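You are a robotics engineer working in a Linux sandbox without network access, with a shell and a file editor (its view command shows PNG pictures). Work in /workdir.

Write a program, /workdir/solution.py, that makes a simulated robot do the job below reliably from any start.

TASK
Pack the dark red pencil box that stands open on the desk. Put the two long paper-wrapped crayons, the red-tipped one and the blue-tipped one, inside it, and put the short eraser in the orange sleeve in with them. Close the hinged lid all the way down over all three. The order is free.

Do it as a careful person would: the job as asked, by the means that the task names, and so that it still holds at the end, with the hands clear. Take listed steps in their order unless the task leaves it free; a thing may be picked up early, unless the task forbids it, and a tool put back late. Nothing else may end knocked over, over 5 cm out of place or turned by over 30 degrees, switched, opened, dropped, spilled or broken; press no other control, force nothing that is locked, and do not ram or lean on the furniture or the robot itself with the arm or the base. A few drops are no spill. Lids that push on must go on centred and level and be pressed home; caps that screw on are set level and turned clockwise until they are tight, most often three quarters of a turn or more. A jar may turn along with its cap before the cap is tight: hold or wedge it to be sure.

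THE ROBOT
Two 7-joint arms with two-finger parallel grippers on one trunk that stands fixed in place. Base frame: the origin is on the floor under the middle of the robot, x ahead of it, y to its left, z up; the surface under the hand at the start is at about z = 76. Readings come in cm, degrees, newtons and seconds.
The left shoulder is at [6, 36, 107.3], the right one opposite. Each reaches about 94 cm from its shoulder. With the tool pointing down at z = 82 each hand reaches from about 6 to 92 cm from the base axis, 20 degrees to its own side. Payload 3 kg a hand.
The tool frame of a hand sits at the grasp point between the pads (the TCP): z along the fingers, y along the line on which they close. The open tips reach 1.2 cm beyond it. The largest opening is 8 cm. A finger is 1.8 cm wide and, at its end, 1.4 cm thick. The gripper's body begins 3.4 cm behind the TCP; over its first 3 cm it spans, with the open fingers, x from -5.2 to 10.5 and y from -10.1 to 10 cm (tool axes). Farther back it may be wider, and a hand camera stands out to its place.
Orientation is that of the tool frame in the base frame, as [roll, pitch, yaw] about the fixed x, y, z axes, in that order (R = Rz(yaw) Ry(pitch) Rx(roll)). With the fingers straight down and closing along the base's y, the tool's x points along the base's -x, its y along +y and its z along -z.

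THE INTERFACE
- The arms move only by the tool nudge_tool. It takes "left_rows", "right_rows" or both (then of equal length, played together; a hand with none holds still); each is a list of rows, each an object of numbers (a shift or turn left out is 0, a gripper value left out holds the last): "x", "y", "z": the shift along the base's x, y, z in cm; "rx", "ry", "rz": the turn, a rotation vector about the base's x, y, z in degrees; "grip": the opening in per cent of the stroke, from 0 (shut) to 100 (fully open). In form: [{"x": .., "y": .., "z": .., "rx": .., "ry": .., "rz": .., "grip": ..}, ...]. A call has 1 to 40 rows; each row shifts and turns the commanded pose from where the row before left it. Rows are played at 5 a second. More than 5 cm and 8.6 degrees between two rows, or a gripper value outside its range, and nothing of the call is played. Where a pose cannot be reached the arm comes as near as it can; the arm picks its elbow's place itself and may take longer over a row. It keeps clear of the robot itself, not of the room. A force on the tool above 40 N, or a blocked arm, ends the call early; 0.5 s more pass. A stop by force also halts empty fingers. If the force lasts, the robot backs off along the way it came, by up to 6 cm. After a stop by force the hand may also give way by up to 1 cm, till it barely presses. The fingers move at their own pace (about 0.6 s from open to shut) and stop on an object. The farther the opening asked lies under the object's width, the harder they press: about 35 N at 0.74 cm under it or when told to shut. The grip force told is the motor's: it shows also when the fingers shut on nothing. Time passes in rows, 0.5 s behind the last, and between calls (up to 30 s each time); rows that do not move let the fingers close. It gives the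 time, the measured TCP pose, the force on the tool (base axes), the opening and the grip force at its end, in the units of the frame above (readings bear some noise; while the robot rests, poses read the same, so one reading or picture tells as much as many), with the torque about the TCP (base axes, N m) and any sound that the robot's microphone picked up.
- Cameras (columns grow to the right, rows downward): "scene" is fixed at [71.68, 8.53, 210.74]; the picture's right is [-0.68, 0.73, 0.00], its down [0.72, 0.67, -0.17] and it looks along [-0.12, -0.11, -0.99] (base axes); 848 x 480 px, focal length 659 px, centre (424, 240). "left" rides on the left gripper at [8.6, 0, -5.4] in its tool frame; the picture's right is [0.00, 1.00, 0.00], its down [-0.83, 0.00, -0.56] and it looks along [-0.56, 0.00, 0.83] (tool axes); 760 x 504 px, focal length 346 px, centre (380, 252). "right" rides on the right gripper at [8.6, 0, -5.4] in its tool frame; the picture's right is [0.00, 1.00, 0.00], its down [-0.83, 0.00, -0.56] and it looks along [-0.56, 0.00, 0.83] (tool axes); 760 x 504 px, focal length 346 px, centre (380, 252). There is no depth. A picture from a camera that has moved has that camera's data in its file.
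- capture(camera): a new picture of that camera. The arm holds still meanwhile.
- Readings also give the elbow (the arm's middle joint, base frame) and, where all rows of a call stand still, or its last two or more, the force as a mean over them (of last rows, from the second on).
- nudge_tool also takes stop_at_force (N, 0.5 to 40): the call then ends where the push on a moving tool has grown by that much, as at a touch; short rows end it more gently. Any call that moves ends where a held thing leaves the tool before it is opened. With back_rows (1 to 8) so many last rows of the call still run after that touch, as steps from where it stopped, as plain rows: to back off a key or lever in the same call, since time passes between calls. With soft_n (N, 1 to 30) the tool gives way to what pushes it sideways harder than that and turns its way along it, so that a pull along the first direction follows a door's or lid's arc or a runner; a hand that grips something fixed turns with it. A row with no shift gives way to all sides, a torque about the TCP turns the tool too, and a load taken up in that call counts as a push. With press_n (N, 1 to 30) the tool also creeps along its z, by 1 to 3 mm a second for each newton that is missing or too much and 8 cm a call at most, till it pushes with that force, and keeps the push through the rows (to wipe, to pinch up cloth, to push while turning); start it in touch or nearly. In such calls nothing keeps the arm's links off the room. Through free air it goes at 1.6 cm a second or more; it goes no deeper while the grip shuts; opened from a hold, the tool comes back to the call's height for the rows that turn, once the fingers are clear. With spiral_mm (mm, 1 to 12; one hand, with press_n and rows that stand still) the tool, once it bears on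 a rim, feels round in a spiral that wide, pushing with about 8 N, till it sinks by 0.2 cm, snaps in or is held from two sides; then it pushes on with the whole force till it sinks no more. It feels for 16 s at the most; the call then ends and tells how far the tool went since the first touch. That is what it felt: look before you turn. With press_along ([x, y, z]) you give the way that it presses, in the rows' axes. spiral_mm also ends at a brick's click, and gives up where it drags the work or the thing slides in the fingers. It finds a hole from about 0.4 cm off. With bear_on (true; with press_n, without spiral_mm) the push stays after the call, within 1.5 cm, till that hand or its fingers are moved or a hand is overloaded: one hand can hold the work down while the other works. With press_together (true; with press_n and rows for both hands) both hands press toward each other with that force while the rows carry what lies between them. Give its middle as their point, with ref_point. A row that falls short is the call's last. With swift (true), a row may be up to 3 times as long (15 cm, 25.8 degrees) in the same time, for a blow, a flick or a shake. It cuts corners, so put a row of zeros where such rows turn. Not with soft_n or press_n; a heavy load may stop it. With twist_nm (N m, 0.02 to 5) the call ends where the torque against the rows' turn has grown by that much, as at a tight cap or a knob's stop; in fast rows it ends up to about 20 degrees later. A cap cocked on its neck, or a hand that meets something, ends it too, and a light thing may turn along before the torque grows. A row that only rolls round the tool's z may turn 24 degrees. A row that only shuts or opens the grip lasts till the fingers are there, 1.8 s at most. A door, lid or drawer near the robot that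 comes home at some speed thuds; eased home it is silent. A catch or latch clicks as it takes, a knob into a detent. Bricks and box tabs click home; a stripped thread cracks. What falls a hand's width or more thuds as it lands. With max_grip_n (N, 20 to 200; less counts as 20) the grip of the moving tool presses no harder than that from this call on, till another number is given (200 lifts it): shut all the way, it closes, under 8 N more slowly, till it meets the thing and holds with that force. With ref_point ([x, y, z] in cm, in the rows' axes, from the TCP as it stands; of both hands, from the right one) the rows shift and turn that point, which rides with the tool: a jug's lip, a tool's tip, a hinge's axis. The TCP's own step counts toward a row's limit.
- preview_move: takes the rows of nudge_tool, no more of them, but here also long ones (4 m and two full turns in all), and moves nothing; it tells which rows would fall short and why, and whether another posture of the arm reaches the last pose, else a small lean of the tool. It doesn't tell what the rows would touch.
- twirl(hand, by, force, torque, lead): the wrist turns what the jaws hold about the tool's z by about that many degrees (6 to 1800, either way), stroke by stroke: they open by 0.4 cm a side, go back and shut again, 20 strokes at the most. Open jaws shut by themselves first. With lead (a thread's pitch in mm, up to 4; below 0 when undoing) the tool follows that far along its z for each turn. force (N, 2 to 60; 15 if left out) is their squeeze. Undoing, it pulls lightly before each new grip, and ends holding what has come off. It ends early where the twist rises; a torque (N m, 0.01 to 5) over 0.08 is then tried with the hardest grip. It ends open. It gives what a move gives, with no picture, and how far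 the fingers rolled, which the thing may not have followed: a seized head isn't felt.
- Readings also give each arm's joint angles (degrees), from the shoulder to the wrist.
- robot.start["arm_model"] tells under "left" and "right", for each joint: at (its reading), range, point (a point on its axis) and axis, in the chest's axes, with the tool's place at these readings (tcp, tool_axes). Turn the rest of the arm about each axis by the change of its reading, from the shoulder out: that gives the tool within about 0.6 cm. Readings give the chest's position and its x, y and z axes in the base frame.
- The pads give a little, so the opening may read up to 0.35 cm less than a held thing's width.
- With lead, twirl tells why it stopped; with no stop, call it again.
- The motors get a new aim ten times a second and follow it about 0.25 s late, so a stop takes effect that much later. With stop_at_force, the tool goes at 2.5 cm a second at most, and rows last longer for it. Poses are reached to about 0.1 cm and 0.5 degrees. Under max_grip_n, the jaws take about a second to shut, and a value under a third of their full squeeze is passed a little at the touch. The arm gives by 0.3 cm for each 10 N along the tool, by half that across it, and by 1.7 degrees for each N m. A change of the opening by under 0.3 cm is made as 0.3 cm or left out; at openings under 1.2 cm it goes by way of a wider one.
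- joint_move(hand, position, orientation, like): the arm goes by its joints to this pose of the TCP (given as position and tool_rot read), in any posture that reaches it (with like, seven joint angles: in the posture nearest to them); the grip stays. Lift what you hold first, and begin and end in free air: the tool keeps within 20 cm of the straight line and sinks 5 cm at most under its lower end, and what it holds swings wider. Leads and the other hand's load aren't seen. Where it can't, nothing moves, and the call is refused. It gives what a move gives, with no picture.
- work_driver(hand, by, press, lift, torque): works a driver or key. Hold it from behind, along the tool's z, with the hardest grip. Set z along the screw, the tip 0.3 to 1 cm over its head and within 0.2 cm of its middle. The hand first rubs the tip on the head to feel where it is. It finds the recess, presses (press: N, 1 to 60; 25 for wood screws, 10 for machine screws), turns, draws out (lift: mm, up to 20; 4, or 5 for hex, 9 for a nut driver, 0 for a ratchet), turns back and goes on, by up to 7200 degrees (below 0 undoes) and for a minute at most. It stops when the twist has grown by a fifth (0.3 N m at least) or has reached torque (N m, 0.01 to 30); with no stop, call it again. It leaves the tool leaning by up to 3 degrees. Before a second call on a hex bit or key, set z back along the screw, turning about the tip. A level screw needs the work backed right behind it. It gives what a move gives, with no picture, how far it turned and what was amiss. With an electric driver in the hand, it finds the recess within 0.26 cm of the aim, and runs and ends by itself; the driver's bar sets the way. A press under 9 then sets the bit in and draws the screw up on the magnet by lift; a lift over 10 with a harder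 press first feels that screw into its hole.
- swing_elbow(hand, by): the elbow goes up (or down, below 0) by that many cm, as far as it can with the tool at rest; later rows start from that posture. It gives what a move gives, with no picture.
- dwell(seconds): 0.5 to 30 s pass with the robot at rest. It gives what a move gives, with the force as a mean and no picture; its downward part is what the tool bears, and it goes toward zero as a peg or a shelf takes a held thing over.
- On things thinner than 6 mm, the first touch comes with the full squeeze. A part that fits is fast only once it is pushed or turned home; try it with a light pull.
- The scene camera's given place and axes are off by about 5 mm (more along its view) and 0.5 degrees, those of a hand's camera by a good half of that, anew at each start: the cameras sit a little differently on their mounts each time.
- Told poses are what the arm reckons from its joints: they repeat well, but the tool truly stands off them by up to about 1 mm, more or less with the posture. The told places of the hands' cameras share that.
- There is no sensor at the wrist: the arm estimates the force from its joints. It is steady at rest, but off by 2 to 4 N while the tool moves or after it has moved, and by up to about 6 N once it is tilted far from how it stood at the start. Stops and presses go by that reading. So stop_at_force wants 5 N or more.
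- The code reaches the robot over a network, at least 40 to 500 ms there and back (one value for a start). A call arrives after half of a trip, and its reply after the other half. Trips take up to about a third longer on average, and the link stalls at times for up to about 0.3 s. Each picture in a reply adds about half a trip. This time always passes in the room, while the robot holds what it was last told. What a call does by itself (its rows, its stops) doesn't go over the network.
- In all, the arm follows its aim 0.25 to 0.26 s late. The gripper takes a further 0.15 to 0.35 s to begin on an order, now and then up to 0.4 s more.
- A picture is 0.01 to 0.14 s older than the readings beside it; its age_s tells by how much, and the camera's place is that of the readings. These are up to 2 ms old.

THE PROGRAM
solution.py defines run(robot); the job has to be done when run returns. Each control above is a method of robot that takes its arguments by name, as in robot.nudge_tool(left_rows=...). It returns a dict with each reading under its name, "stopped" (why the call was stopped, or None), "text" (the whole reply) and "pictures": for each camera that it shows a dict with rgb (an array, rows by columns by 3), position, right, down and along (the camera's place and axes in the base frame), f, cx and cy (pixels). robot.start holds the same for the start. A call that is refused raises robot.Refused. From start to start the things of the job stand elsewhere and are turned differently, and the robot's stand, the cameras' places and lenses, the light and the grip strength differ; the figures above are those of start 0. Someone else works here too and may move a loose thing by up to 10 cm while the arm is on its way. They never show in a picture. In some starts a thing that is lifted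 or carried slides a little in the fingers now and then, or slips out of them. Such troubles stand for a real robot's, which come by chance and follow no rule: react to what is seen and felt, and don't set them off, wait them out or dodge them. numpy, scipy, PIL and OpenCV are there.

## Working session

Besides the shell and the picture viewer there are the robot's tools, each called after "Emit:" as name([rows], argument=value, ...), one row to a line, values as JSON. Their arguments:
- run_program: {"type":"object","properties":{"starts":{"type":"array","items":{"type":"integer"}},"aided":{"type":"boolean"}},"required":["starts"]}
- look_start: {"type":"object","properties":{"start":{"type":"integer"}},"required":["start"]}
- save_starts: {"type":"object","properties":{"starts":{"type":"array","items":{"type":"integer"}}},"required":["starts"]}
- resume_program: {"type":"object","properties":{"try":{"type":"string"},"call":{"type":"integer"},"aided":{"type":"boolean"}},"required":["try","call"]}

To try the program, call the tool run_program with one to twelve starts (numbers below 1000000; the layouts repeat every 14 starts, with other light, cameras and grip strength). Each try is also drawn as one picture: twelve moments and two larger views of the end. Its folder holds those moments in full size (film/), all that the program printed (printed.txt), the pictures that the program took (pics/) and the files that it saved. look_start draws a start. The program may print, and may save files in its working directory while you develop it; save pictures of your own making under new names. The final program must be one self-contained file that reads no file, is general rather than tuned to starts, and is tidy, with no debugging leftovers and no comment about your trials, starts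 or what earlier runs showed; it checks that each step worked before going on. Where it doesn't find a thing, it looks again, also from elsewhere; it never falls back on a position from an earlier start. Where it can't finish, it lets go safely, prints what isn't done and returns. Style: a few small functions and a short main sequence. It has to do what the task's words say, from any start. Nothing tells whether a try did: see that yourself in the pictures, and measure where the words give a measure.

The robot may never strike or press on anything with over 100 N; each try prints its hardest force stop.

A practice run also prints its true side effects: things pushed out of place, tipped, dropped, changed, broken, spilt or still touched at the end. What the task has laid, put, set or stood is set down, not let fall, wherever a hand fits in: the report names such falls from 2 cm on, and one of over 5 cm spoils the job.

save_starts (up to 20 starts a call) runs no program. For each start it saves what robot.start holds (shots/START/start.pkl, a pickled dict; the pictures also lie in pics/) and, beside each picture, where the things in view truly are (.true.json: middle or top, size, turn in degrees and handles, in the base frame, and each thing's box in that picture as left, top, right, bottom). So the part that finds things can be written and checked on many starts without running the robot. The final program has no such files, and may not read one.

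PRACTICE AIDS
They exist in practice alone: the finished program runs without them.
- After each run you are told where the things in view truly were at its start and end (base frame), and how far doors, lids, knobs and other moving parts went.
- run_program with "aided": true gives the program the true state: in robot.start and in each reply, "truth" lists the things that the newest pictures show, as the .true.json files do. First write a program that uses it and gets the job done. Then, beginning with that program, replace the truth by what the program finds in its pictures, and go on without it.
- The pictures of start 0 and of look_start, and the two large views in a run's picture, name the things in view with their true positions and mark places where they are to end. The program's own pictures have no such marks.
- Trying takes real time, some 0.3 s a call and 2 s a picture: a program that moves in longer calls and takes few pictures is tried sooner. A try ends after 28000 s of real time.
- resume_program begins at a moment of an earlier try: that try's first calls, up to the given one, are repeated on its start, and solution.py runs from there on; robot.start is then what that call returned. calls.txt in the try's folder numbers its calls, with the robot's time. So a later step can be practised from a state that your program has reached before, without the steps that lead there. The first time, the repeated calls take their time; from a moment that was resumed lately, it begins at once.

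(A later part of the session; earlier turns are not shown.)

```bash
cd /workdir; cat dev/p2_see.py
```

```text
# ---------------------------------------------------------------- seeing

def ramp(values, zero, one):
    return ((values - zero) / (one - zero)).clip(0, 1)


def climb(score, start, steps, rounds):
    """The nearest peak (value, place) of a function, by steps along its axes that halve each round."""
    best, value = np.array(start, float), score(start)
    for steps in np.outer(0.5 ** np.arange(rounds), steps):
        moves = [move for move in np.vstack([np.diag(steps), -np.diag(steps)]) if move.any()]
        for _ in range(12):
            before = value
            for move in moves:
                tried = score(best + move)
                if tried > value:
                    best, value = best + move, tried
            if value == before:
                break
    return value, best


def camera_axes(shot):
    return np.column_stack([shot["right"], shot["down"], shot["along"]])


def mount_error(shots, pose):
    """How far a hand's camera sits off its stated place, in its own axes, by where the open pads show."""
    light = np.log(np.max([cv2.GaussianBlur(np.float32(shot["rgb"][..., 0]), (0, 0), 1) for shot in shots], 0) + 20)
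    shot = shots[-1]
    edges = np.vstack([grid((0.8,), (-4.8, -4.5, -4.2, 4.2, 4.5, 4.8), (1.1,)),
                       grid((-0.9, -0.7, -0.5), (-4.0, 4.0), (1.1,))])
    outward = np.array([(0, -2)] * 6 + [(2, 0), (-2, 0)] * 3)
    shifts = grid(*[np.arange(-0.8, 0.81, 0.04)] * 3)
    local = (on_tool(pose, edges) - shot["position"]) @ camera_axes(shot) - shifts[:, None]
    pixels = [shot["cx"], shot["cy"]] + shot["f"] * local[..., :2] / local[..., 2:]
    outside, inside = (light[tuple((pixels + side * outward).astype(int).T[::-1])] for side in (1, -1))
    contrast = (outside - inside).clip(None, 1).mean(0) - 0.1 * (shifts ** 2).sum(1)
    return np.average(shifts, axis=0, weights=np.exp((contrast - contrast.max()) / 0.01))


SEEN, CRIMSON, PALE, BLUE, RED, ORANGE, BARE, GREEN, LIGHT = range(9)


class Picture:
    """A hand camera's picture as maps of the colours that matter, told by ratios so that shadows do not."""

    def __init__(self, shot, mount, pose, gap):
        self.axes, self.f, self.middle = camera_axes(shot), shot["f"], np.array([shot["cx"], shot["cy"]])
        self.position = shot["position"] + self.axes @ mount
        light, green, blue = np.moveaxis(cv2.GaussianBlur(np.float32(shot["rgb"]), (0, 0), 0.7) + 2, -1, 0)
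        green, blue = green / light, blue / light
        yellow = green - blue

        (left, top), (right, _) = self.project(on_tool(pose, grid((0.8,), (-gap / 2, gap / 2), (1.1,))))
        rows, columns = np.indices(light.shape)
        outward = np.maximum(left - columns, columns - right)
        seen = (rows < top - 6) | (outward < -4 - 2.5 * gap) | (outward > 75 + rows - top)

        crimson = ramp(green + blue, 0.74, 0.62) * ramp(yellow, 0.26, 0.14)
        pale = ramp(np.minimum(blue, green - 0.15), 0.3, 0.6) * ramp(yellow, 0.0, 0.08) * ramp(light, 25, 45)
        blue_wax = ramp(yellow, 0.12, -0.02) * ramp(green, 0.6, 0.72) * ramp(light, 190, 150)
        red_wax = ramp(yellow, 0.3, 0.18) * ramp(green, 0.72, 0.58)
        orange = ramp(yellow, 0.14, 0.22) * ramp(blue, 0.55, 0.4)
        bare = orange * ramp(blue - np.average(blue, weights=orange ** 4 + 1e-6), 0.2, 0.12) * ramp(light, 60, 90)
        maps = [seen, crimson, pale, blue_wax, red_wax, orange, bare, green, np.log(light)]
        self.maps = np.float32(np.dstack(maps) * seen[..., None])
        self.maps[[0, -1]] = self.maps[:, [0, -1]] = 0

    def project(self, points):
        local = (points - self.position) @ self.axes
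        return self.middle + self.f * local[..., :2] / local[..., 2:].clip(1.0)

    def index(self, points):
        columns, rows = np.moveaxis(self.project(points).clip(0, np.array(self.maps.shape[1::-1]) - 1), -1, 0)
        return rows.astype(int), columns.astype(int)

    def at(self, points):
        """The maps' values where these points show; all zero for points that do not."""
        return self.maps[self.index(points)]


def outline(*rings):
    """Points round the box's outline, for rings given by how far they are drawn in and their height."""
    angles = np.radians((np.arange(0, 360, 90)[:, None] + np.linspace(0, 90, 6)).ravel())
    corners = np.repeat([[1, 1], [-1, 1], [-1, -1], [1, -1]], 6, axis=0) * [HALF_LENGTH - CORNER, HALF_WIDTH - CORNER]
    arcs = np.column_stack([np.cos(angles), np.sin(angles)])
    return np.vstack([np.column_stack([corners + (CORNER - inset) * arcs, 0 * angles + z]) for inset, z in rings])


TRAY = outline((0, RIM), (0.35, 0.4), (0.7, 0))
LID = outline((0, 0), (0.2, 1.3), (0.7, LID_DEPTH)) + [0, HINGE, 0]


def box_overlap(pictures, scale):
    """A function that scores a box by the crimson within its outline, in pictures shrunk by the scale.

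    The outer walls may mirror the desk, so only within the rims does the desk's colour count against it.
    """
    small = [cv2.resize(p.maps[..., [SEEN, CRIMSON, ORANGE]], None, fx=1 / scale, fy=1 / scale,
                        interpolation=cv2.INTER_AREA).transpose(2, 0, 1) for p in pictures]
    gains = [(crimson - 0.1 * seen, -0.6 * orange * (1 - crimson)) for seen, crimson, orange in small]

    def score(values):
        box = Box(*values[:3], np.clip(values[3], 0, LID_OPEN))
        parts, total = (box.world(TRAY), box.on_lid(LID)), 0.0
        for picture, (whole, within_rims) in zip(pictures, gains):
            pixels = [np.int32((picture.project(part) / scale - 0.5).clip(-2000, 2000) * 64) for part in parts]
            for gain, count in ((whole, None), (within_rims, 24)):
                mask = np.zeros(gain.shape, np.uint8)
                for part in pixels:
                    cv2.fillConvexPoly(mask, cv2.convexHull(part[:count]), 255, cv2.LINE_AA, 6)
                total += np.vdot(mask, gain) * scale ** 2 / 255
        return total
    return score


def find_box(pictures, last, lid_free):
    """The box that fits the pictures best, or None. One seen before is taken to be turned by little."""
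    rough, fine = box_overlap(pictures, 8), box_overlap(pictures, 2)
    spots = grid(np.arange(36, 90, 3.0), np.arange(-48, 49, 3.0), (DESK + 2,))
    shown = sum(picture.at(spots) for picture in pictures)
    spots = spots[shown[:, CRIMSON] > 0.4 * shown[:, SEEN]]
    yaws, lid = (np.arange(0, 360, 20), LID_OPEN) if last is None else (last.yaw + np.arange(-40, 41, 20), last.lid)
    guesses = sorted(((x, y, yaw, lid) for (x, y, _), yaw in product(spots, yaws)), key=rough)[-5:]
    if not guesses:
        return None
    if last:
        guesses += [(last.x, last.y, last.yaw, angle) for angle in ((0, LID_HALF_SHUT, LID_OPEN) if lid_free else (lid,))]
    guess = max((climb(rough, guess, (1.2, 1.2, 8, 16 * lid_free), 3) for guess in guesses), key=lambda peak: peak[0])[1]
    x, y, yaw, lid = climb(fine, guess, (0.4, 0.4, 2, 4 * lid_free), 4)[1]
    return Box(x, y, yaw, np.clip(lid, 0, LID_OPEN))


class Probe:
    """Reads a picture at points that are given in the frames of many places (x, y, yaw) at once."""

    def __init__(self, picture, places):
        self.picture, self.places = picture, np.atleast_2d(places)

    def values(self, xs, ys, z):
        x, y = grid(xs, ys).T[..., None]
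        middles = self.places[:, None] * [1, 1, 0] + [0, 0, DESK + z]
        return self.picture.at(middles + x * heading(self.places[:, 2:]) + y * heading(self.places[:, 2:] + 90))

    def mean(self, *where):
        """The maps' means over the points; points that are hidden lower them once they are many."""
        values = self.values(*where)
        return values.sum(1).T / values[..., SEEN].sum(1).clip(0.7 * values.shape[1])


def wrapper_likeness(probe, _):
    """How well a crayon's paper wrapper, centred on each place, matches: about 1 at best."""
    along = np.linspace(-3.45, 3.45, 9)
    ends = probe.mean((-3.85, 3.85), (0,), 0.6)
    paper = probe.mean(along, (-0.2, 0.2), 0.65)[PALE] - probe.mean(along, (-0.7, 0.7), 0.45)[PALE] - 0.3 * ends[PALE]
    return paper * (0.6 + 0.4 * (ends[RED] + ends[BLUE]).clip(0, 1))


def eraser_likeness(probe, size):
    """How well the eraser, with the middle of its bare end on each place, matches: about 1 at best."""
    half, height = size[1] / 2, size[2]
    bare, sleeved, across = (-0.85, 0, 0.85), np.linspace(-4.75, -1.3, 5), (0.2 - half, 0, half - 0.2)
    rubber, sleeve = probe.mean(bare, across, height), probe.mean(sleeved, across, height)
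    sides, end = (np.minimum(probe.mean(*where, 0), probe.mean(*where, height))[PALE]
                  for where in ((bare, (-half - 0.3, half + 0.3)), ((1.35,), across)))
    white = (rubber[PALE] - 0.6 * sides - 0.3 * end - 0.5 * sleeve[PALE]).clip(0)
    lit = ramp(rubber[LIGHT] / rubber[SEEN].clip(0.1) - sleeve[LIGHT] / sleeve[SEEN].clip(0.1), -0.9, -0.4)
    edges = []
    for xs, ys, x_step, y_step in ((sleeved, (-half,), 0, -0.25), (sleeved, (half,), 0, 0.25), ((-5.1,), across, -0.25, 0)):
        inside, outside = (probe.values(np.add(xs, way * x_step), np.add(ys, way * y_step), height) for way in (-1, 1))
        step = np.abs(inside - outside)[..., [GREEN, LIGHT]] @ [10, 2] * inside[..., SEEN] * outside[..., SEEN]
        edges.append(step.clip(0, 1).mean(1))
    hue = ramp(sleeve[GREEN] / sleeve[SEEN].clip(0.1), 0.62, 0.48)
    return white * lit * sleeve[ORANGE] * (0.1 + 0.35 * np.mean(edges, 0) + 0.35 * np.min(edges, 0) + 0.2 * hue)


def best_places(picture, likeness, size, area, yaws):
    """The best matches (likeness, place) about the pale spots of an area (x, y, reach)."""
    xs, ys = (middle + np.arange(-area[2], area[2], 0.3) for middle in area[:2])
    spots = grid(xs, ys, (DESK + size[2],))
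    pale = ndimage.uniform_filter(picture.at(spots)[:, PALE].reshape(len(xs), -1), round(size[1] / 0.45))
    spots = spots[(pale - ndimage.uniform_filter(pale, 17) > 0.25).ravel() & within_reach(spots)]
    places = np.column_stack([np.repeat(spots[:, :2], len(yaws), 0), np.tile(yaws, len(spots))])
    scores, found = likeness(Probe(picture, places), size), []
    while len(found) < 4 and scores.max(initial=0) > 0.2:
        place = places[scores.argmax()]
        for step in (0.25, 0.12, 0.06):
            near = place + grid(*[np.arange(-2, 3) * step] * 3) * [1, 1, 20]
            fits = likeness(Probe(picture, near), size)
            place = np.average(near, axis=0, weights=np.exp((fits - fits.max()) / 0.015))
        along, across, _ = Placed(*place).local(places).T
        scores[scores.argmax()] = 0
        scores[(np.abs(along) < size[0] / 2) & (np.abs(across) < size[1] / 2 + 0.2)] = 0
        found.append((fits.max(), place))
    return found


def within_reach(points):
    return (points[:, 0] > 34) & (points[:, 0] < 87) & (np.abs(points[:, 1]) < 64)


def sightings(picture, area):
    """What looks like a crayon or the eraser in an area (x, y, reach), as pairs of likeness and item."""
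    found = []
    for score, place in best_places(picture, wrapper_likeness, CRAYON, area, np.arange(0, 180, 7.5)):
        probe = Probe(picture, [place, place + [0, 0, 180]])
        near, far, beside = (probe.mean(xs, ys, 0.4) for xs, ys in (
            ((3.9, 4.2, 4.5), (-0.1, 0.1)), ((4.6, 4.85, 5.1), (-0.1, 0.1)), ((4.6, 5.1), (-0.8, 0.8))))
        name, wax = ("blue crayon", BLUE) if near[BLUE].max() > 0.3 else ("red crayon", RED)
        x, y, yaw = probe.places[np.argmax(far[wax] - 0.5 * beside[wax] - 0.4 * far[SEEN])]
        found.append((score * ramp(near[wax].max(), -0.3, 0.5), Item(*(x, y) + 0.6 * heading(yaw)[:2], yaw, name, CRAYON)))
    for size, trust in ((ERASER, 1.0), (ERASER_ON_EDGE, 0.8)):
        for score, (x, y, yaw) in best_places(picture, eraser_likeness, size, area, np.arange(0, 360, 15)):
            found.append((score * trust, Item(*(x, y) - 2.0 * heading(yaw)[:2], yaw, "eraser", size)))
    return found


def refind(picture, item):
    """The item as a close picture shows it, or None; a sighting where it is expected counts for more."""
    found = [(score + 0.25 * (seen.shift_from(item) < 1.6), seen)
             for score, seen in sightings(picture, (item.x, item.y, 13)) if seen.name == item.name]
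    score, seen = max(found, key=lambda sighting: sighting[0], default=(0, None))
    return seen if score > 0.65 else None


def support(item, views):
    """How well the sightings of several pictures bear an item out: the best likeness and half the next."""
    scores = [max((score for score, other in view if other.name == item.name
                   and np.hypot(other.x - item.x, other.y - item.y) < 2), default=0) for view in views]
    return np.sort(scores)[-2:] @ [0.5, 1.0]


def desk_edge(pictures):
    """Where the desk begins, ahead of the robot."""
    xs, ys = np.arange(34.0, 70.0), np.arange(-45.0, 46.0)
    shown = sum(picture.at(grid(xs, ys, (DESK,))) for picture in pictures).reshape(len(xs), len(ys), -1).sum(1)
    return xs[np.argmax(shown[:, BARE] > 0.5 * shown[:, SEEN])]


def sight_clearance(picture, points, known, edge):
    """By how much the lines of sight through these points miss all but the desk, the floor and the known shapes."""
    bare = np.uint8(picture.maps[..., BARE] >= 0.5 * picture.maps[..., SEEN])
    for corners in known:
        cv2.fillConvexPoly(bare, cv2.convexHull(np.int32(picture.project(corners))), 1)
    bare = cv2.morphologyEx(bare, cv2.MORPH_CLOSE, np.ones((7, 7), np.uint8))
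    inside, outside = (cv2.distanceTransform(mask, cv2.DIST_L2, 3) for mask in (bare, 1 - bare))
    pixels = np.where(picture.maps[..., SEEN], inside - outside, -60)[picture.index(points)]
    rays = points - picture.position
    lands = picture.position[0] + rays[:, 0] * (DESK - picture.position[2]) / rays[:, 2]
    return np.where(lands < edge + 3, 5.0, pixels * np.abs(rays @ picture.axes[:, 2]) / picture.f)


class Clutter:
    """Whatever else stands on the desk: a point is clear of it if any picture shows bare desk behind it."""
    ORIGIN, SHAPE = (34, -72, DESK), (62, 145, 23)

    def __init__(self, pictures, known):
        self.edge = desk_edge(pictures)
        points = grid(*map(np.arange, self.SHAPE)) + self.ORIGIN
        clear = np.max([sight_clearance(picture, points, known, self.edge) for picture in pictures], axis=0)
        self.field = np.maximum(clear, points[:, 2] - (TRAVEL - 3)).reshape(self.SHAPE)

    def room(self, poses, points):
        """Least distance of the tool's points from the clutter, for each pose."""
        cells = np.moveaxis(on_tool(poses, points) - self.ORIGIN, -1, 0)
        return ndimage.map_coordinates(self.field, cells, order=1, mode="nearest").min(-1)


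class Scene:
    """What is known of the desk and of how far the job has got."""

    def __init__(self):
        self.box, self.clutter, self.items = None, None, {}
        self.packed, self.latched, self.grasps_tried = set(), False, []

    def left_out(self):
        return [name for name in SIZES if name not in self.packed]

    def missing(self):
        return [name for name in self.left_out() if name not in self.items]

    def find_items(self, pictures):
        """Take each item's best borne-out sighting. One that was laid in the box stays packed unless seen outside."""
        views = [sightings(picture, (60, picture.position[1], 42)) for picture in pictures]
        ranked = sorted((support(item, views), score, astuple(item)) for view in views for score, item in view)
        self.items = {}
        for backing, _, fields in ranked:
            item = Item(*fields)
            if backing > (0.5 if item.name in self.packed and self.box.holds(item) else 0.85):
                self.items[item.name] = item
        inside = {name for name, item in self.items.items() if self.box.holds(item)}
        self.packed = (self.packed - set(self.items)) | inside

    def map_clutter(self, pictures):
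        known = [self.box.world(TRAY), self.box.on_lid(LID), *(item.corners() for item in self.items.values())]
        self.clutter = Clutter(pictures, known)

    def check_box(self, picture):
        seen = find_box([picture], self.box, lid_free=False)
        if seen is None or seen.shift_from(self.box) > 0.9:
            self.box = seen or self.box
            raise Setback("the box is no longer where it was")
```

```bash
cd /workdir; cat dev/p3_plan.py dev/p4_act.py
```

```text
# ---------------------------------------------------------------- planning

@dataclass(frozen=True)
class Hold:
    """How a hand holds an item: the width between the fingers, the lean, and how far ahead its middle lies."""
    name: str
    length: float
    width: float
    lean: float
    ahead: float

    @property
    def height(self):
        """Of the TCP over the surface, when the fingertips just touch that."""
        return 1.2 * np.cos(np.radians(self.lean)) + 0.9 * np.sin(np.radians(self.lean))

    @property
    def release_gap(self):
        return self.width + 0.9

    def poses(self, middles, yaws, surface):
        """Hand poses that have the item's middle at these places."""
        xy = middles[:, :2] - self.ahead * heading(yaws)[:, :2]
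        return np.column_stack([xy, 0 * yaws + surface + self.height + 0.12, yaws, 0 * yaws + self.lean])

    def points(self):
        """Points over the hand and the held item's underside, in the tool frame."""
        underside = grid(np.linspace(-0.5, 0.5, 11) * self.length + self.ahead,
                         np.linspace(-0.5, 0.5, 4) * self.width, (0.3 - self.height,))
        return np.vstack([BODY_POINTS, finger_points(self.release_gap), underside @ tool_axes([0, 0, 0, 0, self.lean])])


def box_room(rig, box, hand, poses, points):
    """Least distance of the tool's points and the forearm from the box, for each pose."""
    return np.minimum(box.distance(on_tool(poses, points)).min(-1),
                      box.lid_distance(rig.forearm(hand, poses)).min(-1) - ELBOW_RADIUS)


def item_room(scene, name, poses, points):
    """Least distance of the tool's points from the items other than the named one, for each pose."""
    places = on_tool(poses, points)
    gaps = [item.distance(places).min(-1) for item in scene.items.values() if item.name != name]
    return np.min([np.full(len(poses), 9.0), *gaps], axis=0)


def headroom(scene, poses):
    """A score, 0 at best, for how well the hand's body keeps off the clutter; a lever gives way unfelt."""
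    return 2.5 * (scene.clutter.room(poses, BODY_POINTS).min().clip(-3, 1.5) - 1.5)


def best_first(options):
    return sorted(options, key=lambda option: -option[0])


def places_in_box(rig, scene, hand, hold):
    """Scored poses that lay the held item on the box's floor, best first.

    The hand is twice as wide as the box, so it goes in nearly lengthwise with its camera away
    from the lid, and a crayon comes to lie aslant.
    """
    box = scene.box
    x, y, slant = grid(np.arange(-6.5, 7, 1.0), (-1.4, -0.7, -0.3, 0, 0.3), np.arange(-48, 49, 8)).T
    poses = hold.poses(box.world(np.column_stack([x, y, 0 * x])), box.yaw + 90 + slant, DESK + FLOOR)
    poses, ease = rig.unwound(hand, poses)[0], rig.ease(hand, poses)
    gap, apart = box_room(rig, box, hand, poses, hold.points()), item_room(scene, hold.name, poses, hold.points())
    score = 3 * gap.clip(None, 0.9) + 2 * apart.clip(None, 0.6) + 0.6 * ease + 0.03 * np.abs(x)
    return best_first([(score[i] + headroom(scene, poses[i] + np.outer((0, 5), UP)), poses[i])
                       for i in np.flatnonzero((gap > 0.15) & (ease > 0))])


def places_on_desk(rig, scene, hand, hold):
    """Scored poses that lay the held item on bare desk where both hands get at it, best first."""
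    x, y, yaws = grid(scene.clutter.edge + np.arange(7, 23, 3), np.arange(-24, 25, 3), np.arange(0, 360, 45)).T
    poses = hold.poses(np.column_stack([x, y]), yaws, DESK)
    poses, ease = rig.unwound(hand, poses)[0], np.min([rig.ease(either, poses) for either in SIDE], axis=0)
    gaps = [box_room(rig, scene.box, hand, poses + height * UP, hold.points()) for height in (0, 8)]
    gap = np.min([*gaps, item_room(scene, hold.name, poses, hold.points()),
                  scene.clutter.room(poses, hold.points()) + 1], axis=0)
    score = 0.3 * gap.clip(None, 4) + ease - 0.03 * np.abs(poses[:, 1])
    return best_first([(score[i], poses[i]) for i in np.flatnonzero((gap > 1.5) & (ease > 0))])


def ways_to_hold(item):
    """Holds, each with the hand's turn from the item, its skew to that, and the finger gap to come down with.

    Fingers that shut on an item askew turn it into line, which gets at items beside the box or behind its lid.
    """
    for lean, share, quarter, skew in product(
            (0, 12, 22), (0, 0.15, 0.3, 0.5, 0.7, 0.85), range(4), (0, -15, 15, -30, 30, -45, 45, -60, 60)):
        length, width = np.roll(SIZES[item.name][:2], quarter)
        sin, cos = np.sin(np.radians(abs(skew))), np.cos(np.radians(skew))
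        gap, overlap = (width + 1.9 * sin) / cos + 1.8, (width / 2 * sin + 0.9) / cos
        if gap <= 8 and (skew == 0 or (1 - share) * length / 2 > overlap):
            yield Hold(item.name, length, width, lean, share * length / 2), 90 * quarter, skew, gap


def grasp_score(rig, scene, hand, hold, pose, gap):
    """How freely a hand comes down to a pose along its fingers; None where it cannot."""
    way = np.array([backed_off(pose, by) for by in (0, 2.5, 5, 8, 11, 14, 17)])
    ease, fingers = rig.ease(hand, way).min(), finger_points(gap)
    if ease <= 0:
        return None
    free = box_room(rig, scene.box, hand, way, np.vstack([BODY_POINTS, fingers])).min()
    if free <= 0.1:
        return None
    apart = min(item_room(scene, hold.name, way[:1], fingers)[0], scene.clutter.room(way[:2], fingers).min())
    tried = sum(np.hypot(*(pose - old)[:2]) < 1 and abs(wrap(2 * (pose - old)[3])) < 40 for old in scene.grasps_tried)
    return (2.5 * (min(free, 1.2) + min(apart, 1.0)) + 0.3 * min(free, 3) + headroom(scene, way)
            + 0.6 * ease - 1.5 * tried)


def grasps(rig, scene, item):
    """Scored ways (score, hand, hold, pose, finger gap) to take an item."""
    found = []
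    for hand, (hold, across, skew, gap) in product(SIDE, ways_to_hold(item)):
        pose = hold.poses(np.array([[item.x, item.y]]), np.array([item.yaw + across]), DESK)[0]
        pose = rig.unwound(hand, pose + [0, 0, 0, skew, 0])[0]
        score = grasp_score(rig, scene, hand, hold, pose, gap)
        if score is not None:
            awkward = (0.015 * hold.lean + 0.02 * abs(skew) + 0.2 * gap + 8 * (hold.ahead / hold.length) ** 2
                       - 0.01 * SIDE[hand] * item.y)
            found.append((score - awkward, hand, hold, pose, gap))
    return found


def choose_grasp(rig, scene, item):
    """The best grasp after which the item can be laid in the box or, failing that, where it is easier to get at."""
    options = grasps(rig, scene, item)
    for places in (places_in_box, places_on_desk):
        targets = {key: places(rig, scene, *key)[:1] for key in {option[1:3] for option in options}}
        ranked = [(score + targets[hand, hold][0][0], hand, hold, pose, gap)
                  for score, hand, hold, pose, gap in options if targets[hand, hold]]
        for _, hand, hold, pose, gap in best_first(ranked)[:12]:
            target, hover = targets[hand, hold][0][1], hover_over(pose)
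            if rig.reaches(hand, [hover, pose, hover, straight_over(target), target]):
                return hand, hold, pose, gap
    raise Setback(f"no hand gets at the {item.name}")


def hover_over(pose):
    """Where the way down to a pose, along the fingers, leaves the travelling height."""
    return backed_off(pose, (TRAVEL - pose[2]) / np.cos(np.radians(pose[4])))


def straight_over(pose):
    return at_height(pose, max(pose[2], TRAVEL))


def carrying_path(rig, scene, hand, hold, target):
    """Poses that lift the held item, straight up if there is room, and bring it over its target no higher than need be."""
    def room(*path):
        way = stepped(path, 1.5, 6)
        return np.min([box_room(rig, scene.box, hand, way, hold.points()), scene.clutter.room(way, hold.points())])

    start = rig.pose(hand)
    top = max(straight_over(start), hover_over(start), key=lambda top: min(room(start, top), 3 * rig.ease(hand, top), 1))
    for z in (DESK + 10, DESK + 14, DESK + 18, TRAVEL):
        lifted = start if z <= start[2] else start + (top - start) * (z - start[2]) / (top[2] - start[2])
        if room(lifted, at_height(target, z)) > 1.5:
            break
    return [lifted, at_height(target, z)]


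def choose_place(rig, scene, hand, hold, places):
    """The best of these places that the arm gets to, and the path that brings the held item over it."""
    for _, target in places(rig, scene, hand, hold)[:15]:
        path = carrying_path(rig, scene, hand, hold, target)
        if rig.reaches(hand, [*path, target, straight_over(target)]):
            return target, path
    raise Setback(f"the {hand} hand finds no place for the {hold.name}")


def lid_stroke(box, x, yaw, lean, angles, radii):
    """Poses that keep the shut fingertips against the lid's top while it turns through these angles."""
    axes = tool_axes([0, 0, 0, yaw, lean])
    poses = []
    for angle, radius in zip(angles, radii):
        lid = replace(box, lid=angle)
        normal = turn(box.yaw) @ lid.lid_axes()[2]
        stand_off = np.abs(normal @ axes[:, :2]) @ [0.9, 1.4]
        poses.append(np.r_[lid.on_lid([x, radius, LID_DEPTH + stand_off]) - 1.2 * axes[:, 2], yaw, lean])
    return np.array(poses)


def strokes(rig, scene, hand, places, leans, angles, radii):
    """Scored strokes with which a hand can turn the lid without its body meeting the box."""
    box, found = scene.box, []
    for x, yaw, lean in product(places, box.yaw + np.arange(0, 360, 30), leans):
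        poses = lid_stroke(box, x, yaw, lean, angles, radii)
        poses[:, 3] = rig.unwound(hand, poses[0])[0][3]
        ease = rig.ease(hand, np.vstack([poses, straight_over(poses[0])])).min()
        gap = min(replace(box, lid=min(angle, box.lid)).distance(on_tool(pose, BODY_POINTS)).min()
                  for angle, pose in zip(angles, poses))
        if ease > 0 and gap > 1.0:
            across = abs(np.cos(np.radians(yaw - box.yaw)))
            found.append((ease - 0.02 * abs(x) - 0.2 * across + headroom(scene, poses), poses))
    return found


def rim_holds(rig, scene, hand):
    """Scored poses with shut fingertips on the rim near a front corner, clear of the closing lid."""
    box, found = scene.box, []
    points = np.vstack([BODY_POINTS, finger_points(0)])
    spots = ((10.05, -2.5), (9.4, -4.5), (6.5, -5.15))
    for end, (x, y), yaw, lean in product((-1, 1), spots, box.yaw + np.arange(0, 360, 15), (0, 20)):
        pose = backed_off(np.r_[box.world([end * x, y, RIM]), yaw, lean], 1.2)
        pose = rig.unwound(hand, pose)[0]
        ease = rig.ease(hand, [pose, straight_over(pose)]).min()
        gap = min(replace(box, lid=angle).lid_distance(on_tool(pose, points)).min()
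                  for angle in np.linspace(LID_HALF_SHUT - 3, box.lid, 8))
        if ease > 0 and gap > 0.7:
            found.append((ease + 0.5 * min(gap, 1.5) + headroom(scene, pose + np.outer((0, 5), UP)), pose))
    return found


def arm_spheres(rig, hand, poses):
    """Middles and radii of spheres that cover a hand and its forearm at all of these poses."""
    shape = np.array([[0, y, -6.7, 4.3] for y in (-7.5, -2.5, 2.5, 7.5)] + [[0, y, -13, 4] for y in (-6, 6)]
                     + [[0, 0, z, 5.5] for z in (-15, -22, -27)] + [[-4, 0, -6.3, 2.7], [9.3, 0, -6.6, 2.5], [0, 0, -1, 3]])
    middles = np.concatenate([on_tool(poses, shape[:, :3]), rig.forearm(hand, poses)], axis=1)
    return middles.reshape(-1, 3), np.tile(np.r_[shape[:, 3], [ELBOW_RADIUS] * 3], len(poses))


def choose_hold_and_stroke(rig, scene):
    """One hand's hold on the rim and the other's stroke to half shut the lid, with the arms well apart."""
    angles = np.linspace(scene.box.lid + 10, LID_HALF_SHUT, 10)
    options = []
    for holder, pusher in (("left", "right"), ("right", "left")):
        pushes = [(score, poses, arm_spheres(rig, pusher, np.vstack([poses[::3], poses[0] + 7 * UP])))
                  for score, poses in strokes(rig, scene, pusher, (-7, -3.5, 0, 3.5, 7), (0, 20), angles, [8.8] * 10)]
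        for hold_score, pose in rim_holds(rig, scene, holder):
            middles, radii = arm_spheres(rig, holder, np.array([pose + z * UP for z in (0, 6, 12)]))
            for push_score, poses, (others, other_radii) in pushes:
                apart = (cdist(middles, others) - radii[:, None] - other_radii).min()
                if apart > 1:
                    options.append((hold_score + push_score + 0.4 * min(apart, 6), holder, pose, pusher, poses))
    for _, holder, pose, pusher, poses in best_first(options)[:40]:
        if (rig.reaches(holder, [straight_over(pose), pose])
                and rig.reaches(pusher, [straight_over(poses[0]), *poses])):
            return holder, pose, pusher, poses
    raise Setback("the hands cannot both get at the box")


def choose_last_stroke(rig, scene):
    """A hand and its stroke from the half-shut lid down to the catch."""
    angles = np.linspace(scene.box.lid + 10, 5, 12)
    options = [(score, hand, poses) for hand in SIDE
               for score, poses in strokes(rig, scene, hand, (0,), (0,), angles, np.linspace(9.4, 8.9, 12))]
    for _, hand, poses in best_first(options)[:12]:
        if rig.reaches(hand, [straight_over(poses[0]), *poses]):
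            return hand, poses
    raise Setback("no hand gets at the lid")


# ---------------------------------------------------------------- the job

PARKING = (60, 52, 0)
LOOKOUTS = ((67, 32, 0), (57, 16, 0), PARKING)
FURTHER_LOOKOUTS = ((74, 50, -180), (74, 34, -180), (72, 17, -180), (50, 34, 0))


def lookout(hand, x, y, yaw):
    """A pose high over the hand's own side of the desk, with the camera looking down."""
    return np.array([x, SIDE[hand] * y, DESK + 34, SIDE[hand] * yaw, -20.0])


def look(rig, hand):
    shot = rig.call("capture", camera=hand)["pictures"][hand]
    return Picture(shot, rig.mounts[hand], rig.pose(hand), rig.gap(hand))


def park(rig, hand):
    """Take a hand up and out of the way; whatever it still holds is first lowered and let go."""
    if rig.holds_something(hand):
        rig.feel(hand, at_height(rig.pose(hand), DESK + 1.4), step=0.3)
        rig.grip(hand, rig.gap(hand) + 1)
    for way_up in (hover_over, straight_over, lambda pose: straight_over(pose) * [1, 1, 1, 1, 0]):
        if rig.pose(hand)[2] < TRAVEL - 1:
            rig.move({hand: [way_up(rig.pose(hand))]}, step=2.5)
    if np.abs(rig.pose(hand) - lookout(hand, *PARKING)).max() > 2:
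        rig.move({hand: [lookout(hand, *PARKING)]}, gap=8)


def look_round(rig, places):
    """Pictures by both hands from these lookouts, which also tell how the cameras sit on their mounts."""
    taken = {hand: [] for hand in SIDE}
    for place in places:
        rig.move({hand: [lookout(hand, *place)] for hand in SIDE}, gap=8)
        for hand in SIDE:
            taken[hand].append((rig.call("capture", camera=hand)["pictures"][hand], rig.pose(hand)))
    for hand in SIDE:
        rig.mounts[hand] = mount_error([shot for shot, _ in taken[hand]], rig.pose(hand))
    return [Picture(shot, rig.mounts[hand], pose, 8) for hand in SIDE for shot, pose in taken[hand]]


def look_into_box(rig, box):
    hand = "left" if box.y > 0 else "right"
    rig.move({hand: [np.array([min(box.x + 6, 70), box.y, TRAVEL + 3, 0, -20])]})
    picture = look(rig, hand)
    park(rig, hand)
    return picture


def survey(rig, scene):
    """Find the box and, while it is open, the items; from further places at first and while any is missing."""
    thorough = bool(scene.missing())
    pictures = look_round(rig, FURTHER_LOOKOUTS + LOOKOUTS if thorough else LOOKOUTS)
    box = find_box(pictures, scene.box, lid_free=True)
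    if box is None:
        raise Setback("the box is not to be seen")
    scene.box = box
    if scene.left_out() or box.lid > LID_OPEN - 20:
        scene.find_items(pictures + [look_into_box(rig, box)])
    if thorough:
        scene.map_clutter(pictures)


def check_held(rig, hand, hold):
    if not rig.holds_something(hand) or rig.gap(hand) > hold.width + 0.3:
        raise Setback(f"the {hold.name} is not between the fingers")


def pick(rig, scene, item):
    """Come down on an item, watching that it stays where it is, and grip it."""
    hand, hold, pose, gap = choose_grasp(rig, scene, item)
    scene.grasps_tried.append(pose)
    rig.go(hand, hover_over(pose), gap=gap)
    for by in (12, 4, 1.5):
        rig.go(hand, backed_off(pose, by), step=0.5, stop_at_force=8)
        seen = refind(look(rig, hand), item)
        if seen and seen.shift_from(item) > 1.6:
            raise Setback(f"the {item.name} is no longer where it was")
    if rig.feel(hand, backed_off(pose, -0.7), step=0.12) and rig.pose(hand)[2] > pose[2] + 0.35:
        raise Setback(f"the fingers met something beside the {item.name}")
    rig.move({hand: [rig.pose(hand) + 0.15 * UP]})
    rig.grip(hand, 0)
    check_held(rig, hand, hold)
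    return hand, hold


def carry(rig, scene, hand, hold, places):
    """Bring the held item over the best of these places, and tell the pose that sets it down there."""
    target, path = choose_place(rig, scene, hand, hold, places)
    for pose in path:
        rig.go(hand, pose, step=3)
    return target


def set_down(rig, hand, hold, target):
    check_held(rig, hand, hold)
    if rig.feel(hand, target + 1.7 * UP, step=0.4):
        raise Setback(f"the {hold.name} did not go down freely")
    rig.feel(hand, target)
    rig.grip(hand, hold.release_gap)
    rig.go(hand, target + 4 * UP, step=1)
    rig.move({hand: [straight_over(target)]}, step=2.5)


def pack(rig, scene, item):
    """Lay an item in the box or, if that does not work out, on the desk for another go."""
    hand, hold = pick(rig, scene, item)
    try:
        target = carry(rig, scene, hand, hold, places_in_box)
        for height in (8, 4.5):
            rig.go(hand, target + height * UP, step=0.5, stop_at_force=8)
            scene.check_box(look(rig, hand))
        set_down(rig, hand, hold, target)
        scene.packed.add(item.name)
    except Setback:
        if rig.holds_something(hand):
            set_down(rig, hand, hold, carry(rig, scene, hand, hold, places_on_desk))
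        raise


def half_shut(rig, scene):
    """Push the lid over while the other hand holds the box down, which else would slide away."""
    holder, pose, pusher, poses = choose_hold_and_stroke(rig, scene)
    ends = {holder: straight_over(pose), pusher: straight_over(poses[0])}
    rig.move({hand: [np.r_[rig.pose(hand)[:3], end[3:]]] for hand, end in ends.items()})
    rig.go(holder, ends[holder])
    scene.check_box(look(rig, holder))
    try:
        rig.go(holder, pose + 1.5 * UP, step=0.5, gap=0, stop_at_force=8)
        if not rig.feel(holder, pose - 0.7 * UP):
            raise Setback("the fingers did not find the rim")
        rig.press(holder, 8, bear_on=True)
        rig.go(pusher, ends[pusher], gap=0)
        rig.go(pusher, poses[0], step=0.5, stop_at_force=8)
        rig.move({pusher: poses[1:]}, step=0.6, stop_at_force=15)
    finally:
        for hand in (pusher, holder):
            rig.move({hand: [straight_over(rig.pose(hand))]}, step=2)
            park(rig, hand)


def lid_height(rig, hand, shut):
    """How far above its shut height a light touch finds the lid."""
    rig.go(hand, shut + 2 * UP, step=1)
    if not rig.feel(hand, shut - 0.7 * UP):
        raise Setback("the fingers did not find the lid")
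    return rig.pose(hand)[2] - shut[2]


def press_shut(rig, scene):
    """Ease the half-shut lid down and press it until the catch takes."""
    hand, poses = choose_last_stroke(rig, scene)
    rig.go(hand, straight_over(poses[0]))
    scene.check_box(look(rig, hand))
    rig.go(hand, poses[0], step=0.5, gap=0, stop_at_force=8)
    rig.move({hand: poses[1:]}, step=0.5, stop_at_force=12)
    shut = lid_stroke(scene.box, 0, poses[0][3], 0, [0], [9.5])[0]
    if lid_height(rig, hand, shut) > 1.0:
        raise Setback("something keeps the lid from closing")
    clicked = any("click" in rig.press(hand, force).get("heard", "") for force in (8, 15, 22, 30))
    scene.latched = lid_height(rig, hand, shut) < (0.2 if clicked else 0.0)


def next_step(rig, scene, count):
    """Pack an item that is still out, the crayons first unless they keep failing; then shut the lid."""
    in_sight = [name for name in scene.left_out() if name in scene.items]
    if in_sight:
        pack(rig, scene, scene.items[in_sight[count // 6 % len(in_sight)]])
    elif scene.missing():
        raise Setback(f"not to be seen: {', '.join(scene.missing())}")
    elif scene.box.lid > LID_HALF_SHUT + 13:
        half_shut(rig, scene)
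    else:
        press_shut(rig, scene)


def run(robot):
    rig, scene = Rig(robot), Scene()
    for count in range(18):
        try:
            survey(rig, scene)
            if scene.latched and scene.box.lid < 8:
                print("Done: both crayons and the eraser are in the box, and its lid is shut.")
                return
            next_step(rig, scene, count)
        except (Setback, robot.Refused) as trouble:
            print(f"Setback: {trouble}")
        for hand in SIDE:
            park(rig, hand)
    undone = [f"the {name} is not in the box" for name in scene.left_out()]
    print("Not done: " + "; ".join(undone + ["the lid is not known to be shut"]) + ".")
```

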